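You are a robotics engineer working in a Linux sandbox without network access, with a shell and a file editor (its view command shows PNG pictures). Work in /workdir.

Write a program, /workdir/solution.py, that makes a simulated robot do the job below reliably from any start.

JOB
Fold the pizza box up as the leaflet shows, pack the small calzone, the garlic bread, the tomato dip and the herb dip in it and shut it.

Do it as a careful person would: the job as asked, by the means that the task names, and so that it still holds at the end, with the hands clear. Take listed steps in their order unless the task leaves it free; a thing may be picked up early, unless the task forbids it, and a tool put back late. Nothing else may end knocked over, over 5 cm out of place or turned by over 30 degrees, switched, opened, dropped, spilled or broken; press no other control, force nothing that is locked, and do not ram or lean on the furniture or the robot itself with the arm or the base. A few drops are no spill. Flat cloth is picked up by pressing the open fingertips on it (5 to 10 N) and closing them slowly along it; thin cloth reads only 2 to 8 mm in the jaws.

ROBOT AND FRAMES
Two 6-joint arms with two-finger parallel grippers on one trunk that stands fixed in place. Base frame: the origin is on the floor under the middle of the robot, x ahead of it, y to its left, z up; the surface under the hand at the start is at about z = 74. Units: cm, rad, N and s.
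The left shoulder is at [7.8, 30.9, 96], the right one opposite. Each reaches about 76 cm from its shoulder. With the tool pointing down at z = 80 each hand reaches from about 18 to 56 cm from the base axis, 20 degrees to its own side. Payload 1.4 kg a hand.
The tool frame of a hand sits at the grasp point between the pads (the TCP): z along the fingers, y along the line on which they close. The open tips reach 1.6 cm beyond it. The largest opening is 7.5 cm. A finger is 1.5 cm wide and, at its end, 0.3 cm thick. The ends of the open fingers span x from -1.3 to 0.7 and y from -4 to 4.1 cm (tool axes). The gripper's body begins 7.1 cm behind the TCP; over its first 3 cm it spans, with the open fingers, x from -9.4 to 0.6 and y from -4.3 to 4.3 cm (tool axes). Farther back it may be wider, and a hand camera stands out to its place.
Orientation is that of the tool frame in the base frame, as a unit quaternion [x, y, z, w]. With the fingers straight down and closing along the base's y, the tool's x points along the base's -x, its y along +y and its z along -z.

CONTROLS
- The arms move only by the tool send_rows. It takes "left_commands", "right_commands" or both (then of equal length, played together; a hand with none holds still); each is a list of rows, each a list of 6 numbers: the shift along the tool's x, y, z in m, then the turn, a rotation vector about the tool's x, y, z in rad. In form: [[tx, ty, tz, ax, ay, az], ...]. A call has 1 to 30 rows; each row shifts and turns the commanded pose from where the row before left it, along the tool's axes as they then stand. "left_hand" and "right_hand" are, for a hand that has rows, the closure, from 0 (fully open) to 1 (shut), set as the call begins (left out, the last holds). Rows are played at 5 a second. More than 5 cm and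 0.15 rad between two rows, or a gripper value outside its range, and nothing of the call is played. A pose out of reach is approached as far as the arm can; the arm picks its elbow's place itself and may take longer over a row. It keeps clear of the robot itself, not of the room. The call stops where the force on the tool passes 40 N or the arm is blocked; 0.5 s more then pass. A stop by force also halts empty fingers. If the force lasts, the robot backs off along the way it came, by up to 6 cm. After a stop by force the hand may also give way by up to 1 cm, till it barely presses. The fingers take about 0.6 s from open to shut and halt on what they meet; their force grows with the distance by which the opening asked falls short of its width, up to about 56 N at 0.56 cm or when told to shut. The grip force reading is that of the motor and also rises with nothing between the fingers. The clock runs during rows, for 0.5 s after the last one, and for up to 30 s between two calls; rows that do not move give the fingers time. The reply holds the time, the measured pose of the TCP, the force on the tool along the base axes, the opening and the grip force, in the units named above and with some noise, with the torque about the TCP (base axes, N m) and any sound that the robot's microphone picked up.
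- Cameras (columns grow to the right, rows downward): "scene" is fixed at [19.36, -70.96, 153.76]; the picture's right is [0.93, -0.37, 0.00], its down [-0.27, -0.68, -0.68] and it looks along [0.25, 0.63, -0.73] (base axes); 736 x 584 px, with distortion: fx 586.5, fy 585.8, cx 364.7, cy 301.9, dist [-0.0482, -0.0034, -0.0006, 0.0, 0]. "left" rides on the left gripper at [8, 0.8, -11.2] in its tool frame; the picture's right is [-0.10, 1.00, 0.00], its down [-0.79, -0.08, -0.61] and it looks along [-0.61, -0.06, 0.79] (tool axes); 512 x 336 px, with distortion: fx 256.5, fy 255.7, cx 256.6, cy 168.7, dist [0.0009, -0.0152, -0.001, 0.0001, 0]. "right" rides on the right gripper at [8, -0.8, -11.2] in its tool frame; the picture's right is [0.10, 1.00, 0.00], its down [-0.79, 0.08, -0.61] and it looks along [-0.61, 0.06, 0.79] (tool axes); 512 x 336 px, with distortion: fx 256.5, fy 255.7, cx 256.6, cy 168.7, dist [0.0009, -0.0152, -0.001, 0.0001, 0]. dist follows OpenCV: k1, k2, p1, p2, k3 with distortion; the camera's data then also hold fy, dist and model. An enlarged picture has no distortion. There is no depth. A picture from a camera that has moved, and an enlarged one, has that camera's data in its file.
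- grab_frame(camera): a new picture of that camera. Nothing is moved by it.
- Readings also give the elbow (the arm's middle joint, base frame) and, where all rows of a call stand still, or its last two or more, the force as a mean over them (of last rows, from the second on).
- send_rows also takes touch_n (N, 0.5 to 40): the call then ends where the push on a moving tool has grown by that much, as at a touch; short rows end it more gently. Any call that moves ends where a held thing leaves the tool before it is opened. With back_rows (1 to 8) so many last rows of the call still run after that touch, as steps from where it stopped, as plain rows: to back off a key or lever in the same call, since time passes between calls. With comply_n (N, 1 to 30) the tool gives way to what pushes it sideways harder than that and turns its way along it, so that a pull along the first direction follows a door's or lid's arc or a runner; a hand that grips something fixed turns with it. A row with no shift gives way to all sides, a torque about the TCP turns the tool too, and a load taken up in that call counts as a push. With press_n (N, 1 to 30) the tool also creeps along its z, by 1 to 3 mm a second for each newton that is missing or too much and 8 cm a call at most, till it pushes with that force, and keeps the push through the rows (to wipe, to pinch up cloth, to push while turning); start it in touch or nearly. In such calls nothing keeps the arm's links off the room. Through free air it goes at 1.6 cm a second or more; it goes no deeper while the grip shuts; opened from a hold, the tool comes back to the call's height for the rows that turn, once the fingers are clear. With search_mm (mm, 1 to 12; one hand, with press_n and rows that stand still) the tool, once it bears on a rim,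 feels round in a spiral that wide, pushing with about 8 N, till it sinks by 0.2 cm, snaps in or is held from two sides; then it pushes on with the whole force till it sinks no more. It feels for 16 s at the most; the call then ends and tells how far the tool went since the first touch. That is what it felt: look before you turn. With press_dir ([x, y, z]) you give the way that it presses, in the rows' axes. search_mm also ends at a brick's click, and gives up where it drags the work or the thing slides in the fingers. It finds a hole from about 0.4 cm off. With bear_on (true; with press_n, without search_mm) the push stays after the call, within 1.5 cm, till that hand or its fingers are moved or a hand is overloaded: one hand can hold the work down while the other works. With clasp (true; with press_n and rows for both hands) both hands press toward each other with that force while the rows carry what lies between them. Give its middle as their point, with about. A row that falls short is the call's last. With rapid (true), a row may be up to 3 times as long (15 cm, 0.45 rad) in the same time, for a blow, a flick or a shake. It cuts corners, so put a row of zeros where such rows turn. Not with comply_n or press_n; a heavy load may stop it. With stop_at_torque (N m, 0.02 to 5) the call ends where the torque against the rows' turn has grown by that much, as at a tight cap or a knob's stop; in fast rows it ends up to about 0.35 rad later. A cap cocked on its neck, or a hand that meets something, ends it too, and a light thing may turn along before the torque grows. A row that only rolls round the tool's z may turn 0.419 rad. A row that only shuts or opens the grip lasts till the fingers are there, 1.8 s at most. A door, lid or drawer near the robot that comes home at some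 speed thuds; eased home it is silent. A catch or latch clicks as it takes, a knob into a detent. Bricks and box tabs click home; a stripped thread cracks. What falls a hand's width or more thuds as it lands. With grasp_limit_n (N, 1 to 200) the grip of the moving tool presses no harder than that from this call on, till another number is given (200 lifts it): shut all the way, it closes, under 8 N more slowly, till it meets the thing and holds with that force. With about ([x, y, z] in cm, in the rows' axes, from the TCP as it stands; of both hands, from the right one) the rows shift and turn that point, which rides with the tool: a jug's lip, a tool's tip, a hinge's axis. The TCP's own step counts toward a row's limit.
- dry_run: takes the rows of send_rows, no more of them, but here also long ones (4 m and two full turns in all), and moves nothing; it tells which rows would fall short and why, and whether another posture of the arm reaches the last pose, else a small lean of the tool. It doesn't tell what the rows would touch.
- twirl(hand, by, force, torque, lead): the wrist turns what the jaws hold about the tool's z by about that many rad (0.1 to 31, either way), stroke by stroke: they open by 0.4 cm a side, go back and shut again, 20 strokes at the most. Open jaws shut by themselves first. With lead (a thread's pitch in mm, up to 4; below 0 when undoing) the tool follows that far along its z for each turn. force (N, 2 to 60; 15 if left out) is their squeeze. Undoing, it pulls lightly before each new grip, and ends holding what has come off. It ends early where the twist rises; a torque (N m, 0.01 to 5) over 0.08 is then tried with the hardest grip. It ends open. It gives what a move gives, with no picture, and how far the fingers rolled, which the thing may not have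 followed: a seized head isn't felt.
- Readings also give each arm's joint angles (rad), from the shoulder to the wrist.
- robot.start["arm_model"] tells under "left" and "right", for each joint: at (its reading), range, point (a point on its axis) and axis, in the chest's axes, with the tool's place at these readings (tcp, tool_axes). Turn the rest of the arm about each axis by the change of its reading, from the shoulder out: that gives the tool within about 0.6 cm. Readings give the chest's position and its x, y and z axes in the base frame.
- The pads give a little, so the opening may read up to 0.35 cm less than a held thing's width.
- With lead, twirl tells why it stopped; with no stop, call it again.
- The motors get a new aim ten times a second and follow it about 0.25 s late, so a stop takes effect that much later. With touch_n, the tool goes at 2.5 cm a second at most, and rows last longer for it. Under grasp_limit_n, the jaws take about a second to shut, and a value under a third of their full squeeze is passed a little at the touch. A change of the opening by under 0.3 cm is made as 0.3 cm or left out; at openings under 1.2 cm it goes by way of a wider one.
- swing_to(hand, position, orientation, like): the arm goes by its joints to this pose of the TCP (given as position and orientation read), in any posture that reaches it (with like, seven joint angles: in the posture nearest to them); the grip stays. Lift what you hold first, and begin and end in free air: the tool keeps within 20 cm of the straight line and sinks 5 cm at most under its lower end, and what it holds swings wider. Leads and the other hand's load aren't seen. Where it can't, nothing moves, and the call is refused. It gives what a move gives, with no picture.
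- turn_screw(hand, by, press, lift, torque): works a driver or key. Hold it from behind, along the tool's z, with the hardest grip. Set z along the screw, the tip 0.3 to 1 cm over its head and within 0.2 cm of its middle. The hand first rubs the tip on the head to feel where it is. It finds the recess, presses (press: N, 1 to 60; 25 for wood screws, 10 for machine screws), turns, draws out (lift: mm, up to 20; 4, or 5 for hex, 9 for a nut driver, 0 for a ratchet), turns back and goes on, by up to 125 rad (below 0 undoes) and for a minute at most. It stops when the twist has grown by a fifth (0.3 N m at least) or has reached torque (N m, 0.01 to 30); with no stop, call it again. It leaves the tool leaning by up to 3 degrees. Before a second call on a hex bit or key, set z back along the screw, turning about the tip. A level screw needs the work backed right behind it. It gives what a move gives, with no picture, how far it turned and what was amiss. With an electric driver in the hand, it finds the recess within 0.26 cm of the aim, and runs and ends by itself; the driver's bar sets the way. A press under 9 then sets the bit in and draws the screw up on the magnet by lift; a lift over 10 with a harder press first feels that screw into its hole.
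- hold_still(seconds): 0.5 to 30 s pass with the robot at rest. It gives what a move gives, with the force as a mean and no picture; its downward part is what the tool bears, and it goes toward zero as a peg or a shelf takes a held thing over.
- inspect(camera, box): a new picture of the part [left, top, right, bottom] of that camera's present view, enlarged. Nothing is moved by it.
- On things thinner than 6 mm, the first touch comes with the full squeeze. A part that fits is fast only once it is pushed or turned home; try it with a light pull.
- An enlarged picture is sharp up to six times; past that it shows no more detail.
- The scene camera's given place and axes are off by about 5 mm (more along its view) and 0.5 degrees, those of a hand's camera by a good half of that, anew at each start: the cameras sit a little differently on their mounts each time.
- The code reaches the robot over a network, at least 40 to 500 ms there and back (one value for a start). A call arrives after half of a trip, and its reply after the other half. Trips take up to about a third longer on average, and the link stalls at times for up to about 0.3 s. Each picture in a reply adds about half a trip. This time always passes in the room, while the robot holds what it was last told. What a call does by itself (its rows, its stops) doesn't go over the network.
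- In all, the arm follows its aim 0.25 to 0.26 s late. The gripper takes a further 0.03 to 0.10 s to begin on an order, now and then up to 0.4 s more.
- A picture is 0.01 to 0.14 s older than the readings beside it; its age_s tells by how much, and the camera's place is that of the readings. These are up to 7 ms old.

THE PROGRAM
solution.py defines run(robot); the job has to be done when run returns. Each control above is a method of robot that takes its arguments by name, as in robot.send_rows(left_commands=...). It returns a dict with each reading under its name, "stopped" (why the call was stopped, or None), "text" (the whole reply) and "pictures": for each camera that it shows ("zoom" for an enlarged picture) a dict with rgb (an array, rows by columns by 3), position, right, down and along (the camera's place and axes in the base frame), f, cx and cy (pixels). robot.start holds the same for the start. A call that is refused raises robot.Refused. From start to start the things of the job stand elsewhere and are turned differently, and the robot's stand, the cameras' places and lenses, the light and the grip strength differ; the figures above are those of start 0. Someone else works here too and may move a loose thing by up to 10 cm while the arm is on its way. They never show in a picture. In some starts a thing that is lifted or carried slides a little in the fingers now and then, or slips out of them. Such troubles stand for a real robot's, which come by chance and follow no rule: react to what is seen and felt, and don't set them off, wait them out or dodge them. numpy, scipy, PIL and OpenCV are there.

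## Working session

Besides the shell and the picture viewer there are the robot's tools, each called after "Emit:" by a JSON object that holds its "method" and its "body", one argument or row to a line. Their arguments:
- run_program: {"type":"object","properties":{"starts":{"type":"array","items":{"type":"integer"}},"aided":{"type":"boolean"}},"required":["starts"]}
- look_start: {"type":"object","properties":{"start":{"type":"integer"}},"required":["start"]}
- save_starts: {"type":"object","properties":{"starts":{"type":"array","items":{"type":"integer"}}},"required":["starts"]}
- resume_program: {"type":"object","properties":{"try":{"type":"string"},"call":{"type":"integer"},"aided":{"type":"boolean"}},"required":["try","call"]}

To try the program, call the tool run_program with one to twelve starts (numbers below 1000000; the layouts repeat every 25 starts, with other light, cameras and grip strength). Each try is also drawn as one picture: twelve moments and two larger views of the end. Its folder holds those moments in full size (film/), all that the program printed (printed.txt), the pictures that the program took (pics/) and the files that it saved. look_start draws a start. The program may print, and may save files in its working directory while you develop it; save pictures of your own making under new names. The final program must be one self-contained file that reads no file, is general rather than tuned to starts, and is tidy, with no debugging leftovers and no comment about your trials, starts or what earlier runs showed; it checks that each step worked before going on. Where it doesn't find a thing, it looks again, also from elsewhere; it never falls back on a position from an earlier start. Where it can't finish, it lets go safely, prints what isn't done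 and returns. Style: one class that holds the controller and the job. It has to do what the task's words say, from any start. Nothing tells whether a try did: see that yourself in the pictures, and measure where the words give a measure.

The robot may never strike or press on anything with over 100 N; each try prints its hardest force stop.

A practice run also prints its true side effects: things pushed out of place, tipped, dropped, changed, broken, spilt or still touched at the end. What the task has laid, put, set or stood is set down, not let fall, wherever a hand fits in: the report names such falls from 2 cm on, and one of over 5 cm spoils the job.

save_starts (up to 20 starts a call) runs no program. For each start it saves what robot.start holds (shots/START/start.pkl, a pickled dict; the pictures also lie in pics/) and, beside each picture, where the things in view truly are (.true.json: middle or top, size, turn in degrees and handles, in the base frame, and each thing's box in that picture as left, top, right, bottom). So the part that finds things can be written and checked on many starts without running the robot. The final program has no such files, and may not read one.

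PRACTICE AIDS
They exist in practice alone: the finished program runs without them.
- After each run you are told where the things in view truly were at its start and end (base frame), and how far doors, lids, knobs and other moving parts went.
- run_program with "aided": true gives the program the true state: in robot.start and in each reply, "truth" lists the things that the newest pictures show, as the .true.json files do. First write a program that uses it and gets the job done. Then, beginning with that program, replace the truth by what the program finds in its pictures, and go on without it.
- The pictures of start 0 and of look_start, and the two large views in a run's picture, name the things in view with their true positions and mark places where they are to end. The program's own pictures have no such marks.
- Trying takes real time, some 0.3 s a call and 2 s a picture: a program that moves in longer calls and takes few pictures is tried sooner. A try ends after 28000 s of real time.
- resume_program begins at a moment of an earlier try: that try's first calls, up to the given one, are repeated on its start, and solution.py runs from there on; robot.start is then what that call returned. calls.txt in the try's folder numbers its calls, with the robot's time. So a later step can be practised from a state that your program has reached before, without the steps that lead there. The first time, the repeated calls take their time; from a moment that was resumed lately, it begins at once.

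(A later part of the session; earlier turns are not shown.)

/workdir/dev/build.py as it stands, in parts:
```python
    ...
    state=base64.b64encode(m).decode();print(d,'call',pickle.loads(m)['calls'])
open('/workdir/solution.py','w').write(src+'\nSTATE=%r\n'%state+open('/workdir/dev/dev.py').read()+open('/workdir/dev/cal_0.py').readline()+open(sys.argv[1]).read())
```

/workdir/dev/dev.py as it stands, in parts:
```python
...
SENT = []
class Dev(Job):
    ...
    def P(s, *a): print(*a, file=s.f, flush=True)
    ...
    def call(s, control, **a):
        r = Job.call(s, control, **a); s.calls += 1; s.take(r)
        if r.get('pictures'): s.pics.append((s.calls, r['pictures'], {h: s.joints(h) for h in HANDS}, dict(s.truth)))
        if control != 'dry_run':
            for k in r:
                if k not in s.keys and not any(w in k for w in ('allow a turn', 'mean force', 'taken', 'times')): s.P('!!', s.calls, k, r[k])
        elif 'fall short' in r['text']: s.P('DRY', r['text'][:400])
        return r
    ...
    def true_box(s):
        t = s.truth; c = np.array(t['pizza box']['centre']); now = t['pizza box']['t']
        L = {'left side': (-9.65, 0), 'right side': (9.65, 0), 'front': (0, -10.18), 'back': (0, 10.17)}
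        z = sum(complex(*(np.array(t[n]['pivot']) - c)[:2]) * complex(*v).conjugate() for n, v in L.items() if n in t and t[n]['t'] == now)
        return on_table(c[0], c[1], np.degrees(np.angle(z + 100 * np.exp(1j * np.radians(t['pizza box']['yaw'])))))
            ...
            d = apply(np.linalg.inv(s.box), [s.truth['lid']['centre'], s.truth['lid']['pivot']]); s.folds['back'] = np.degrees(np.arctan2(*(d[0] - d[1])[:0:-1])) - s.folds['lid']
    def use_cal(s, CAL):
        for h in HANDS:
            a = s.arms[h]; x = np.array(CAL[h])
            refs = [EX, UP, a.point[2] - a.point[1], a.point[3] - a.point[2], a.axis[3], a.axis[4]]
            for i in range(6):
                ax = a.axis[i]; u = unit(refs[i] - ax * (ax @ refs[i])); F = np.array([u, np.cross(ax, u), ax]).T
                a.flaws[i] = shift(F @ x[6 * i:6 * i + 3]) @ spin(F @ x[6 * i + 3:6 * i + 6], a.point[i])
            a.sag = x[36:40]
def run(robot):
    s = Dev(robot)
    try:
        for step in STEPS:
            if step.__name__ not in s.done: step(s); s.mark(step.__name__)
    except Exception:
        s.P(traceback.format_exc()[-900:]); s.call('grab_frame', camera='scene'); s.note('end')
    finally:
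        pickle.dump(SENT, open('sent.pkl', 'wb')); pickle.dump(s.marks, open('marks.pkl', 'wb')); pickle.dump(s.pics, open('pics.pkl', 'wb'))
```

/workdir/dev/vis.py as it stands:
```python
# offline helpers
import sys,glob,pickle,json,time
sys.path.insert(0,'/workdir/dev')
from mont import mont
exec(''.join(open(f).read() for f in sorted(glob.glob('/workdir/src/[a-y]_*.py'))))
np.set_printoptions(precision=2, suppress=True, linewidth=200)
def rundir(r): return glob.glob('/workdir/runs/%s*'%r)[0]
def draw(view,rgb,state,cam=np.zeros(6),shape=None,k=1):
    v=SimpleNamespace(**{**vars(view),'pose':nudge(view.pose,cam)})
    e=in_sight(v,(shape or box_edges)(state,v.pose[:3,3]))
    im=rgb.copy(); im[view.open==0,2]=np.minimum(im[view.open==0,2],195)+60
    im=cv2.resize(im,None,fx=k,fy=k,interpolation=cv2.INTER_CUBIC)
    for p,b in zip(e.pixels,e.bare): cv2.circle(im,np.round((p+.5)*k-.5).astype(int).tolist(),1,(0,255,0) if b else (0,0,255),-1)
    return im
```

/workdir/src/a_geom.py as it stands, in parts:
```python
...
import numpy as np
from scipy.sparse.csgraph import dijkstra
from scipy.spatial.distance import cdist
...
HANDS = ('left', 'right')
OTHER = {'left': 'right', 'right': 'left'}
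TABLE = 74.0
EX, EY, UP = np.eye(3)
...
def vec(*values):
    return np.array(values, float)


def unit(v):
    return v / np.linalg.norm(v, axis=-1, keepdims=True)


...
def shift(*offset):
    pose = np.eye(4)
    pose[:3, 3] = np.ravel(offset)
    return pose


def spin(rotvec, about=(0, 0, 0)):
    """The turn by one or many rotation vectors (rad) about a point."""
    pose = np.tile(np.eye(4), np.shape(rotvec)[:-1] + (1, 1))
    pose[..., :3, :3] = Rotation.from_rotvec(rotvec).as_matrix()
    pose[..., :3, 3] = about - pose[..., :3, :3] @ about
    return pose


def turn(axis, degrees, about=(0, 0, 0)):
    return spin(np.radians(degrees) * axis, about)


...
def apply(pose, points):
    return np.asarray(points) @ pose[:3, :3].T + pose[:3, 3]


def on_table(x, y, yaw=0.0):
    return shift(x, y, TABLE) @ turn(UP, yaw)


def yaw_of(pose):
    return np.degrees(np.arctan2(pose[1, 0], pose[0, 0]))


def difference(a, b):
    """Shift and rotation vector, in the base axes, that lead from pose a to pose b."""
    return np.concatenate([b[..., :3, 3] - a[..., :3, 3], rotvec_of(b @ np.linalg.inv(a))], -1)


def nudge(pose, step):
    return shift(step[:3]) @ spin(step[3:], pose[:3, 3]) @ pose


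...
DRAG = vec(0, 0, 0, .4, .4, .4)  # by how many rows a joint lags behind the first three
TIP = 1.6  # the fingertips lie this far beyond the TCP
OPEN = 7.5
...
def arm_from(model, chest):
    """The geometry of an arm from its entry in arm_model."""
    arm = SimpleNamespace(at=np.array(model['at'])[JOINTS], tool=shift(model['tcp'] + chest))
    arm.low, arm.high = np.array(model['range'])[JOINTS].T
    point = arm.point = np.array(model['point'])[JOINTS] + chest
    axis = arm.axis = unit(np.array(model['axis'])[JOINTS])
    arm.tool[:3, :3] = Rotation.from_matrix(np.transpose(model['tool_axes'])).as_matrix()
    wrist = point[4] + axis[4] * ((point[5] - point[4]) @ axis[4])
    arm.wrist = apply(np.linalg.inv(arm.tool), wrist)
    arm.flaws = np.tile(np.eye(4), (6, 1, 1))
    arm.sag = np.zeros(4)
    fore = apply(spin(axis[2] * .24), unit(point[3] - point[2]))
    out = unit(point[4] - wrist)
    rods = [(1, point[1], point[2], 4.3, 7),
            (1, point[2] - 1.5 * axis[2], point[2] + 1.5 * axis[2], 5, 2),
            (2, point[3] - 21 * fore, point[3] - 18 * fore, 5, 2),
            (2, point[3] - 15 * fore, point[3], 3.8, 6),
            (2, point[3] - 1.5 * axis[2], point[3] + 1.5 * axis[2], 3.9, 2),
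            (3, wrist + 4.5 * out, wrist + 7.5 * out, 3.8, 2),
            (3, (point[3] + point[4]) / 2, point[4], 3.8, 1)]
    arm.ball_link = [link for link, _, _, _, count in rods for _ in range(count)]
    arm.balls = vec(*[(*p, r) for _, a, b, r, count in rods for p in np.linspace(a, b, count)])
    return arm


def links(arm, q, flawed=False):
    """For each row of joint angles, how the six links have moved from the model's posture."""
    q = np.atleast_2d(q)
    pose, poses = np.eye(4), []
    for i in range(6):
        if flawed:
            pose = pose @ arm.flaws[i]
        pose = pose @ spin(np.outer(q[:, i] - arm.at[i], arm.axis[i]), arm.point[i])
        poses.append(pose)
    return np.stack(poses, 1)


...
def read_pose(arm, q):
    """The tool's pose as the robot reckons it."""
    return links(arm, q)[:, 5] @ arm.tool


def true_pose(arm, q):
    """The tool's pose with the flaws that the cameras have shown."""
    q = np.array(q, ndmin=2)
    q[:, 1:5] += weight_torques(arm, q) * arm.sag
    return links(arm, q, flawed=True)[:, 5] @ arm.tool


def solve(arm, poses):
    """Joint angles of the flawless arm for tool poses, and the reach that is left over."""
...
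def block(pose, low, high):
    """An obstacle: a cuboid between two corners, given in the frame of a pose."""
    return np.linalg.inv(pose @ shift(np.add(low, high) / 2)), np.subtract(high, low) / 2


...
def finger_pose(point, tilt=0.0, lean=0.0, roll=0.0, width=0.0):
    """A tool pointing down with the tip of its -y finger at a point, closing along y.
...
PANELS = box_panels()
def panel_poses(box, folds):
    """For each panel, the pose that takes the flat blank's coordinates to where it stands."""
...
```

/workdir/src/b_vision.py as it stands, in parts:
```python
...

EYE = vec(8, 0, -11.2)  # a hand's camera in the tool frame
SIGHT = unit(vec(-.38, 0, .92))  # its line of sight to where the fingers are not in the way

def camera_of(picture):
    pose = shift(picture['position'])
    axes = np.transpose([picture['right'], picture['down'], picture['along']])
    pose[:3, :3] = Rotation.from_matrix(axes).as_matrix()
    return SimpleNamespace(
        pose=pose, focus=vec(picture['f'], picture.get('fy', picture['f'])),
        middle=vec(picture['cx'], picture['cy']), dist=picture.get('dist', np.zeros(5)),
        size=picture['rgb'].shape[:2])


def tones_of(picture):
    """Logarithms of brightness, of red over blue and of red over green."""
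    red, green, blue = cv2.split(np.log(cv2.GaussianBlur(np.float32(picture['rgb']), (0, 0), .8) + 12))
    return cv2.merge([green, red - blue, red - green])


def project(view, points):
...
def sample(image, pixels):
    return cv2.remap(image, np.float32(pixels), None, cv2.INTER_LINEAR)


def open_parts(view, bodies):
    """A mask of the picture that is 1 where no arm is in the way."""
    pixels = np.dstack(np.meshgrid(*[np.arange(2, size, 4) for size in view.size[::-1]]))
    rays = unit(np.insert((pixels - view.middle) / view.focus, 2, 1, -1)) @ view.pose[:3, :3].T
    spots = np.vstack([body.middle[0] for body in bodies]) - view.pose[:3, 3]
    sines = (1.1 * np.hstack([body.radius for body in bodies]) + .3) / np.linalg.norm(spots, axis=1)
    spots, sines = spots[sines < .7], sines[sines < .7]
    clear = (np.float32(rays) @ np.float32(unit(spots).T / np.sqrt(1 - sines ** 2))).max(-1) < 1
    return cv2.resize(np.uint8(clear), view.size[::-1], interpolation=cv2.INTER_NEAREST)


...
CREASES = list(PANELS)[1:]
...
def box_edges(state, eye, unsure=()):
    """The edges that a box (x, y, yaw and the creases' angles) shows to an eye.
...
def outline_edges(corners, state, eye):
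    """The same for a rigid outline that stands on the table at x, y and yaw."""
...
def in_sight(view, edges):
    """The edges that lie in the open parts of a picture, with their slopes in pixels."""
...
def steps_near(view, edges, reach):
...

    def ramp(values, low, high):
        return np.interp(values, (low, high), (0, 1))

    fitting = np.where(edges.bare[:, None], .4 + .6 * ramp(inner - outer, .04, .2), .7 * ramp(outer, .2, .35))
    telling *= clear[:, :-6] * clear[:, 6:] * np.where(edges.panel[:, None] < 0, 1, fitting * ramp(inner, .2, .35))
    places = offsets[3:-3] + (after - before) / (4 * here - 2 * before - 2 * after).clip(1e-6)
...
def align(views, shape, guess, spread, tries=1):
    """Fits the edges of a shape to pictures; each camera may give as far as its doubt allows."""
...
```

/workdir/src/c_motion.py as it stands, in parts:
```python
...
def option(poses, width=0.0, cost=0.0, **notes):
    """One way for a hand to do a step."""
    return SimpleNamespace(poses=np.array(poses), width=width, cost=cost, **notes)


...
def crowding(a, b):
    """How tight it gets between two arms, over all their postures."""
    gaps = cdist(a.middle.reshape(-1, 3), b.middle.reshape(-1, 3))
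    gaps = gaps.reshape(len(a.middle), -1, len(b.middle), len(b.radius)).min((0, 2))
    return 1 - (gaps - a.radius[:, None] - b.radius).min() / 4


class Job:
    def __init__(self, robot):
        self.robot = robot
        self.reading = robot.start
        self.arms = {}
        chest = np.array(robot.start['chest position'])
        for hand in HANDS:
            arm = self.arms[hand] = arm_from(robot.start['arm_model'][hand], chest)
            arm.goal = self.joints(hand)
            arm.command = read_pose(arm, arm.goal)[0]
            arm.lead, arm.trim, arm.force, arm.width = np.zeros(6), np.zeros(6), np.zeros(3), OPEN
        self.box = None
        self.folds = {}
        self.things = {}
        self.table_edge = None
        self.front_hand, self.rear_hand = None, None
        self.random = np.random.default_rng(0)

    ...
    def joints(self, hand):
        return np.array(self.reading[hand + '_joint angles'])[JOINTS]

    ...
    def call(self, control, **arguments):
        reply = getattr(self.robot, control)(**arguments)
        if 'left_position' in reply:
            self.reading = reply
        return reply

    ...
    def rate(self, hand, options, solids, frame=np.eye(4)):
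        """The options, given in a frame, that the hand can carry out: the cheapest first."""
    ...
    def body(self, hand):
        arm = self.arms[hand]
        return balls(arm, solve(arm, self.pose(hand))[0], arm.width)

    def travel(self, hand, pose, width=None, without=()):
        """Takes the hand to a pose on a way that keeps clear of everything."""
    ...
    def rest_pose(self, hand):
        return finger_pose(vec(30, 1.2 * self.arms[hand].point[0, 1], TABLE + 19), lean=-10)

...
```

```bash
cd /workdir && python3 - <<'E'
s=open('src/a_geom.py').read()
s=s.replace("from scipy.sparse.csgraph","from scipy.optimize import least_squares\nfrom scipy.sparse.csgraph")
s=s.replace("""    arm.flaws = np.tile(np.eye(4), (6, 1, 1))
    arm.sag = np.zeros(4)
""","""    set_flaws(arm, np.zeros(len(FLAWS)))
""")
s=s.replace('''def links(arm''','''def set_flaws(arm, shares):
    """Sets how the real arm differs from its model, in shares of the usual flaws."""
    joints, mount, arm.sag = np.split(shares * FLAWS, (36, 42))
    arm.mount = nudge(shift(EYE), mount) @ shift(-EYE)
    arm.flaws = [shift(offset) @ spin(tilt + 4 * axis * (axis @ tilt), point)
                 for (offset, tilt), axis, point in zip(joints.reshape(6, 2, 3), arm.axis, arm.point)]


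def links(arm''')
s=s.replace("TIP = 1.6 ","""# The usual shift and tilt of each joint and of the camera's mount, and the sag of joints 2 to 5.
FLAWS = np.r_[np.repeat([.6, .008] + [.15, .006] * 5 + [.3, .006], 3), .003, .003, .015, .015]
EYE = vec(8, 0, -11.2)  # a hand's camera in the tool frame
SIGHT = unit(vec(-.38, 0, .92))  # its line of sight to where the fingers are not in the way
TIP = 1.6 """)
open('src/a_geom.py','w').write(s)
s=open('src/b_vision.py').read()
a=s.index("EYE = vec");b=s.index('def camera_of')
s=s[:a]+'''CELL = .5
GRID = np.dstack(np.meshgrid(np.arange(10, 90, CELL), np.arange(-75, 75, CELL), TABLE, indexing='ij'))
LEAFLET_LEAN = turn(EY, 30)
LEAFLET = vec((0, -21, 0), (0, 21, 0), (0, 21, 29.7), (0, -21, 29.7))


'''+s[b:]
s=s.replace('''    def ramp(values, low, high):
        return np.interp(values, (low, high), (0, 1))

''','')
s=s.replace('''def open_parts''','''def ramp(values, low, high):
    return np.interp(values, (low, high), (0, 1))


def open_parts''')
s+='''
def from_above(view, points=GRID):
    """The tones that a picture shows at a grid of points; NaN where it does not show them."""
    pixels = project(view, points)
    return np.where(sample(view.open, pixels)[..., None], sample(view.tones, pixels), np.nan)


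def merged(maps):
    return np.nansum(maps, 0) / np.isfinite(maps).sum(0).clip(1)


def best_places(evidence, polygons, yaws, cell=CELL):
    """For each yaw, how well and at which cell a shape covers what is 1 and is ringed by -1."""
    half = int((max(np.linalg.norm(p, axis=1).max() for p in polygons) + 3) / cell)
    places = []
    for yaw in yaws:
        mask = np.zeros((2 * half + 1,) * 2, np.float32)
        for polygon in polygons:
            cv2.fillPoly(mask, [np.int32(16 * (apply(turn(UP, yaw), polygon)[:, 1::-1] / cell + half))], 1, shift=4)
        pattern = 2 * mask - cv2.dilate(mask, np.ones((9, 9)))
        scores = cv2.filter2D(np.float32(evidence), -1, pattern / abs(pattern).sum(), borderType=cv2.BORDER_CONSTANT)
        places.append((scores.max(), np.unravel_index(scores.argmax(), scores.shape), yaw))
    return sorted(places, reverse=True)


def find_blank(views):
    evidence = merged([2 * ramp(from_above(view)[..., 1], .2, .42) - 1 for view in views])
    places = best_places(evidence, [panel.corners for panel in PANELS.values()], range(-180, 180, 5))
    flat = np.zeros(len(CREASES))
    fits = [align(views, box_edges, np.r_[GRID[cell][:2], yaw, flat], np.r_[2, 2, 4, flat + .01], 60)
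            for _, cell, yaw in places[:6]]
    return max(fits, key=lambda fit: fit.score)


def find_leaflet(views):
    def shape(state, eye):
        return outline_edges(apply(LEAFLET_LEAN, LEAFLET), state, eye)

    fits = [align(views, shape, vec(*guess), vec(4, 5, 7), 25)
            for guess in itertools.product((55, 62, 69, 76), (-18, -9, 0, 9, 18), (-7, 7))]
    return max(fits, key=lambda fit: fit.score)


def find_table_edge(views):
    """The x at which the grey table top begins."""
    shares = []
    for tones in map(from_above, views):
        grey = abs(tones[..., 1] - GREY[1]) < .12
        level = np.nanmedian(tones[..., 0])
        shares.append(np.where(np.isnan(tones[..., 0]), np.nan, grey & (tones[..., 0] > level - .35)))
    profile = merged(np.hstack(shares).T)[:int(32 / CELL)]
    rises = np.convolve(profile, np.repeat([1, -1], 4), 'valid')
    return GRID[rises.argmax() + 4, 0, 0]


def track_box(views, state, unsure, range_=2.0):
    """Finds the box near where it was, and the angles of the creases that are unsure."""
    open_ = np.r_[[False] * 3, np.isin(CREASES, unsure)]
    spread = np.r_[range_ * vec(1, 1, 2.5), np.where(state[3:] > 5, 3, .7)]
    fit = align(views, lambda *both: box_edges(*both, unsure), state, spread, int(20 * range_))
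    spread = np.where(open_, 9, np.r_[.3, .3, 1, spread[3:]])
    for name in unsure * min(len(unsure), 2):
        chosen = np.arange(len(state)) == 3 + CREASES.index(name)
        state = np.where(open_, fit.state, np.r_[fit.state[:3], state[3:]])
        fits = [align(views, box_edges, np.where(chosen, angle, state), spread, 8)
                for angle in (*state[chosen], *range(5, 110, 20))]
        fit = max(fits, key=lambda fit: fit.score)
    return fit

'''
s=s.replace("CELL = .5\n","GREY = np.float32([0, .08, .04])  # the table's tones, to which each camera's colours are set\nCELL = .5\n")
open('src/b_vision.py','w').write(s)
s=open('src/c_motion.py').read()
s=s.replace("        self.box = None\n","""        self.cameras = {name: camera_of(picture) for name, picture in robot.start['pictures'].items()}
        self.casts = dict.fromkeys(self.cameras, 0)
        self.scene_flaw = np.eye(4)
        self.box = None
""",1)
open('src/c_motion.py','w').write(s)
E
cat > src/d_looking.py <<'E'

    # ------------------------------------------------------------ looking

    def camera_pose(self, hand, q, given):
        arm = self.arms[hand]
        return true_pose(arm, q) @ arm.mount @ np.linalg.inv(read_pose(arm, q)) @ given

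    def view(self, camera, around=None):
        """A new picture, enlarged around some points if these are given."""
        if around is None:
            picture = self.call('grab_frame', camera=camera)['pictures'][camera]
        else:
            pixels, size = project(self.cameras[camera], around), vec(*self.cameras[camera].size[::-1])
            part = np.r_[(pixels.min(0) - 20).clip(0, size - 60), (pixels.max(0) + 20).clip(60, size)]
            picture = self.call('inspect', camera=camera, box=part.astype(int).tolist())['pictures']['zoom']
        view = camera_of(picture)
        view.camera, view.given = camera, view.pose
        if camera in HANDS:
            view.q = self.joints(camera)
            view.pose = self.camera_pose(camera, view.q, view.given)[0]
            view.doubt = np.repeat([.08, .004], 3) * (1 + np.linalg.norm(self.arms[camera].force) / 3)
        else:
            view.pose = self.scene_flaw @ view.given
            view.doubt = np.repeat([.15, .0005], 3)
        view.tones = tones_of(picture) - self.casts[camera]
        view.open = open_parts(view, [self.body(hand) for hand in HANDS])
        return view

    def state(self):
        return np.r_[self.box[:2, 3], yaw_of(self.box), [self.folds.get(name, 0) for name in CREASES]]

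    def corners(self, names=PANELS, box=None, **folds):
        poses = panel_poses(self.box if box is None else box, {**self.folds, **folds})
        return np.vstack([apply(poses[name], PANELS[name].corners) for name in names])

    def vantages(self, hand, targets, distances, count):
        """Rated poses from which the hand's camera faces one of the targets."""
        options, draw = [], self.random.uniform
        for _ in range(count):
            pose = turn(UP, draw(0, 360)) @ finger_pose(0, draw(-45, 45), draw(-40, 50))
            target = targets[self.random.integers(len(targets))]
            options.append(option([shift(target - apply(pose, EYE + draw(*distances) * SIGHT)) @ pose], OPEN))
        solids = [(pose, half + 3) for pose, half in self.solids()]
        other = self.body(OTHER[hand])
        ways = [way for way in self.rate(hand, options, solids) if crowding(way.body, other) < 0]
        for way in ways:
            way.view = SimpleNamespace(**vars(self.cameras[hand]))
            way.view.pose = way.poses[0] @ self.arms[hand].camera
            way.view.open = open_parts(way.view, [way.body, other])
        if not ways:
            raise RuntimeError('the %s hand finds no place to look from' % hand)
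        return ways

    def overview(self, turns):
        """Pictures of the table from both hands, turned inward by some angles, and from the scene camera."""
        views = []
        for inward in turns:
            for hand in HANDS:
                rest = shift(0, 0, 8) @ self.rest_pose(hand)
                self.travel(hand, turn(UP, -inward * np.sign(rest[1, 3]), rest[:3, 3]) @ rest, OPEN)
            views += [self.view(camera) for camera in self.cameras]
        return views

    def survey(self):
        """Finds the flat blank and the leaflet, with the cameras as the robot reckons them."""
        self.things = {'leaflet': block(on_table(0, 0), (55, -80, 0), (99, 80, 30))}
        views = []
        for turns in ((0, 60), (30, 85)):
            views += self.overview(turns)
            for camera in self.cameras:
                own = [view for view in views if view.camera == camera]
                tones = np.vstack([from_above(view, GRID[50:90, 40:-40]).reshape(-1, 3) for view in own])
                tones = tones[tones[:, 0] > np.nanmedian(tones[:, 0]) - .3]
                cast = np.float32(np.percentile(tones, 20, axis=0) * (0, 1, 1) - GREY)
                self.casts[camera] += cast
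                for view in own:
                    view.tones -= cast
                    view.doubt = np.repeat([1, .045] if camera in HANDS else [.6, .009], 3)
            blank = find_blank(views)
            for view, step in zip(views, blank.cameras):
                view.pose, view.doubt = nudge(view.pose, step), view.doubt / 4
            leaflet = find_leaflet(views)
            if blank.met.sum() > .55 * blank.seen.sum() > 50 and leaflet.met.sum() > .4 * leaflet.seen.sum():
                break
        else:
            raise RuntimeError('the flat box and its leaflet are not found')
        self.box = on_table(*blank.state[:3])
        self.things['leaflet'] = block(on_table(*leaflet.state) @ LEAFLET_LEAN, (-.3, -21.5, -10), (18, 21.5, 30))
        return views

    def telling_poses(self, hand, count):
        """Poses from which pictures of the blank tell most about the arm's flaws."""
        arm = self.arms[hand]
        ways = self.vantages(hand, apply(self.box, np.outer(range(-12, 33, 4), EY)), (22, 38), 500)
        q, cameras = np.vstack([way.q for way in ways]), []
        for shares in np.eye(len(FLAWS) + 1, len(FLAWS)):
            set_flaws(arm, shares)
            cameras.append(true_pose(arm, q) @ arm.mount @ arm.camera)
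        gains = []
        for way, slopes in zip(ways, np.stack([difference(cameras[-1], c) for c in cameras[:-1]], -1)):
            edges = in_sight(way.view, box_edges(self.state(), way.view.pose[:3, 3]))
            firmness = edges.camera_slopes.T * edges.weight * edges.bare @ edges.camera_slopes + np.eye(6) / 99
            gains.append(slopes.T @ np.linalg.solve(4 * np.linalg.inv(firmness) + PLAY, slopes))
        known, chosen = np.eye(len(FLAWS)), []
        for _ in range(count):
            k = np.argmax(np.linalg.slogdet(known + gains)[1] - [way.cost / 4 for way in ways])
            known = known + gains.pop(k)
            chosen.append(ways.pop(k))
        return chosen

    def fit_flaws(self, views):
        """Fits the flaws of both arms and the place of the blank to pictures from the hands."""
        shares = np.zeros(2 * len(FLAWS))
        for doubt in (1, .6, .6):
            state, measured = self.state(), {hand: [] for hand in HANDS}
            for view in views:
                view.pose = self.camera_pose(view.camera, view.q, view.given)[0]
                view.doubt = doubt * np.repeat([1.3, .05], 3)
                fit = align([view], box_edges, state, np.full(len(state), .001), 60)
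                if fit.met.sum() > .55 * fit.seen.sum() > 20:
                    weights = np.linalg.inv(np.linalg.cholesky(fit.variance[-6:, -6:] + PLAY))
                    seen = np.linalg.inv(self.box) @ nudge(view.pose, fit.cameras[0])
                    measured[view.camera].append((view.q, view.given, seen, weights))
            if min(map(len, measured.values())) < 8:
                return False

            def misses(guess):
                rows = []
                for hand, own in zip(HANDS, np.split(guess[3:], 2)):
                    set_flaws(self.arms[hand], own)
                    q, given, seen, weights = map(np.array, zip(*measured[hand]))
                    miss = difference(self.camera_pose(hand, q, given), on_table(*guess[:3]) @ seen)
                    rows.extend(np.einsum('nij,nj->ni', weights, miss))
                return np.concatenate(rows + [guess[3:]])

            best = least_squares(misses, np.r_[state[:3], shares], loss='soft_l1', f_scale=2, ftol=1e-3).x
            left_over = misses(best)[:-len(shares)].reshape(-1, 6)
            self.box, shares = on_table(*best[:3]), best[3:]
            self.P('flaws', best[:3], np.linalg.norm(shares).round(1), np.linalg.norm(left_over, axis=1).round().astype(int))
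        return np.mean(np.linalg.norm(left_over, axis=1) < 5) > .85

    def calibrate(self):
        """Learns from pictures of the flat blank where the hands and the cameras really are."""
        for _ in range(2):
            views = self.survey()
            for hand in HANDS:
                ways = self.telling_poses(hand, 10)
                while ways:
                    ways.sort(key=lambda way: -abs(way.q - self.arms[hand].goal).max())
                    self.travel(hand, ways.pop().poses[0])
                    views.append(self.view(hand))
                self.rest(hand)
            if self.fit_flaws([view for view in views if view.camera in HANDS]):
                break
        else:
            raise RuntimeError('the pictures of the flat box do not agree')
        scene = self.view('scene', self.corners())
        scene.doubt = np.repeat([.9, .012], 3)
        fit = align([scene], box_edges, self.state(), np.full(len(self.state()), .001), 60)
        self.scene_flaw = nudge(scene.pose, fit.cameras[0]) @ np.linalg.inv(scene.given)
        self.P('scene', fit.met.sum(), fit.seen.sum(), fit.cameras[0] * (1, 1, 1, 57, 57, 57))
        self.table_edge = find_table_edge([view for view in views if view.camera in HANDS])
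        self.rear_hand, self.front_hand = HANDS if self.box[1, 1] > 0 else HANDS[::-1]
E
python3 - <<'E'
s=open('/workdir/src/c_motion.py').read()
s=s.replace("""        self.cameras = {name: camera_of(picture) for name, picture in robot.start['pictures'].items()}
""","")
s=s.replace("""        self.arms = {}
""","""        self.cameras = {name: camera_of(picture) for name, picture in robot.start['pictures'].items()}
        self.arms = {}
""")
s=s.replace("""            arm.lead, arm.trim, arm.force, arm.width =""","""            arm.camera = np.linalg.inv(arm.command) @ self.cameras[hand].pose
            arm.lead, arm.trim, arm.force, arm.width =""")
s=s.replace("solve(arm, self.pose(hand))[0], arm.width)","solve(arm, self.pose(hand))[0], self.reading[hand + '_grip_width'])")
open('/workdir/src/c_motion.py','w').write(s)
s=open('/workdir/src/a_geom.py').read()
s=s.replace("EYE = vec(8","PLAY = np.diag(np.repeat([.05, .0025], 3) ** 2)  # the variance that such flaws do not explain\nEYE = vec(8")
open('/workdir/src/a_geom.py','w').write(s)
s=open('/workdir/dev/dev.py').read()
s=s.replace("{h: s.joints(h) for h in HANDS}, dict(s.truth)))","{k: v for k, v in s.reading.items() if k not in ('pictures', 'truth', 'text')}, dict(s.truth)))")
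a=s.index('    def use_cal');b=s.index('def run(')
s=s[:a]+'''    def view(s, *a, **k):
        v = Job.view(s, *a, **k); VIEWS[s.calls] = {k: x for k, x in vars(v).items() if k not in ('tones', 'open')}
        VIEWS[s.calls].update(open=np.packbits(v.open), cast=s.casts[v.camera]); v.call = s.calls
        return v
VIEWS = {}
'''+s[b:]
s=s.replace("pickle.dump(SENT,","pickle.dump(VIEWS, open('views.pkl', 'wb')); pickle.dump(SENT,")
open('/workdir/dev/dev.py','w').write(s)
s=open('/workdir/dev/build.py').read().replace("+open('/workdir/dev/cal_0.py').readline()","")
open('/workdir/dev/build.py','w').write(s)
E
cat > dev/y1.py <<'E'
def calibrate(s):
    t = time.time(); s.calibrate(); T = s.true_box()
    s.P('true', T[:2, 3], yaw_of(T), 'edge', s.table_edge, 'leaflet', np.linalg.inv(s.things['leaflet'][0])[:2, 3], 'real %.0f' % (time.time() - t))
def items(s):
    s.overview((0,))
    for n in ('small calzone', 'garlic bread', 'tomato dip', 'herb dip'):
        h = 'right' if 'dip' in n else 'left'; c = np.array(s.truth[n]['centre'])
        w = min(s.vantages(h, [c], (22, 32), 300), key=lambda w: w.cost + 3 * unit(c - w.view.pose[:3, 3])[2])
        s.travel(h, w.poses[0]); s.view(h)
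    s.rest('left'); s.rest('right')
STEPS = [calibrate, items]
E
cat dev/dry.py; python3 dev/build.py dev/y1.py; python3 - <<'E'
exec(open('/workdir/dev/vis.py').read())
poses=json.load(open('dev/poses.json'))
for i in range(25):
    st=pickle.load(open(f'shots/{i}/start.pkl','rb'))
    J=Job(SimpleNamespace(start=st,grab_frame=lambda camera:{'pictures':st['pictures']}))
    J.overview=lambda t:[J.view(c) for c in J.cameras]
    t=time.time()
    try: V=J.survey()
    except RuntimeError as e: print(i,e);continue
    b=poses[str(i)];L=np.linalg.inv(J.things['leaflet'][0])@shift(-8.85,0,-10)
    print(i,J.state()[:3]-(b[0],b[1],np.degrees(b[2])),find_table_edge(V),L[:2,3],'%.0f'%yaw_of(L),'%.1fs'%(time.time()-t))
E
```

```text
# kinematic dry run of the built solution.py (no physics)
import os,pickle,sys
exec(open('/workdir/solution.py').read())
os.chdir('/workdir/tmp')
def send(s,aims,**k):
    for h in aims:
        q=np.zeros(7); q[JOINTS]=s.arms[h].goal; s.reading[h+'_joint angles']=q; s.reading[h+'_grip_width']=max(.27,s.arms[h].width)
        s.reading['time_s']+=(.2*len(aims[h])+.9)/len(aims)
Dev.send=send; Dev.call=lambda s,*a,**k:{}; Dev.note=lambda s,*a,**k:None; Dev.P=lambda s,*a:print(*a)
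_c=Dev.cheat; Dev.cheat=lambda s,pic=True: _c(s,False) if s.box is None else None
R=SimpleNamespace(start=pickle.load(open('/workdir/shots/0/start.pkl','rb')))
if __name__=='__main__' and len(sys.argv)<2: run(R)
0 [-0.49 -0.04  0.11] 25.0 [63.53 -7.96] 2 1.7s
1 [-0.86 -0.95  0.03] 19.5 [ 63.55 -17.41] 13 1.6s
2 [ 0.51 -0.33 -0.58] 18.0 [60.4   2.42] 1 1.8s
3 [ 0.43 -0.28 -0.  ] 21.0 [61.54 -4.71] -4 1.6s
4 [ 0.03 -0.12 -0.03] 25.5 [65.14 -1.5 ] -5 1.6s
5 [ 0.42 -1.28 -0.29] 21.0 [61.06  4.63] 3 1.8s
6 [-0.1 -0.5 -0. ] 20.5 [ 61.18 -15.13] 8 1.8s
7 [ 0.28  0.27 -0.06] 25.5 [ 69.06 -17.08] 13 1.7s
8 [-0.28 -0.55 -0.57] 30.0 [65.61  6.59] -10 1.8s
9 [-0.11 -0.35  0.02] 25.0 [71.4  -6.11] -8 1.6s
10 [-0.35 -0.2  -0.13] 25.0 [66.7 10.5] -11 1.8s
11 the flat box and its leaflet are not found
12 the flat box and its leaflet are not found
13 [0.15 0.29 0.12] 25.5 [68.57  6.31] -4 1.1s
14 [0.48 0.08 0.  ] 20.5 [60.39 12.89] 9 1.4s
15 [-0.59 -0.1  -0.32] 30.0 [75.72 16.72] 9 1.3s
16 [ 0.12 -0.73 -0.1 ] 30.5 [76.55  4.63] 1 1.5s
17 [ 0.74  0.28 -0.23] 26.0 [ 66.91 -10.43] -8 1.8s
18 [-0.25 -0.14 -0.37] 22.0 [ 64.73 -15.6 ] 1 1.5s
19 [ 0.37 -0.13 -0.06] 31.0 [ 70.56 -15.32] 2 1.8s
20 [-0.59 -0.41  0.12] 25.0 [62.31 -9.7 ] 4 1.7s
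21 [ 0.06  0.17 -0.21] 25.5 [68.82 10.49] -12 1.8s
22 [-0.06 -0.39  0.17] 30.0 [71.96 -9.05] -7 1.8s
23 [-0.44  0.14 -0.04] 25.0 [64.28 -5.28] -13 1.8s
24 [-0.4   0.27  0.15] 20.0 [61.29  6.05] -1 1.6s
```

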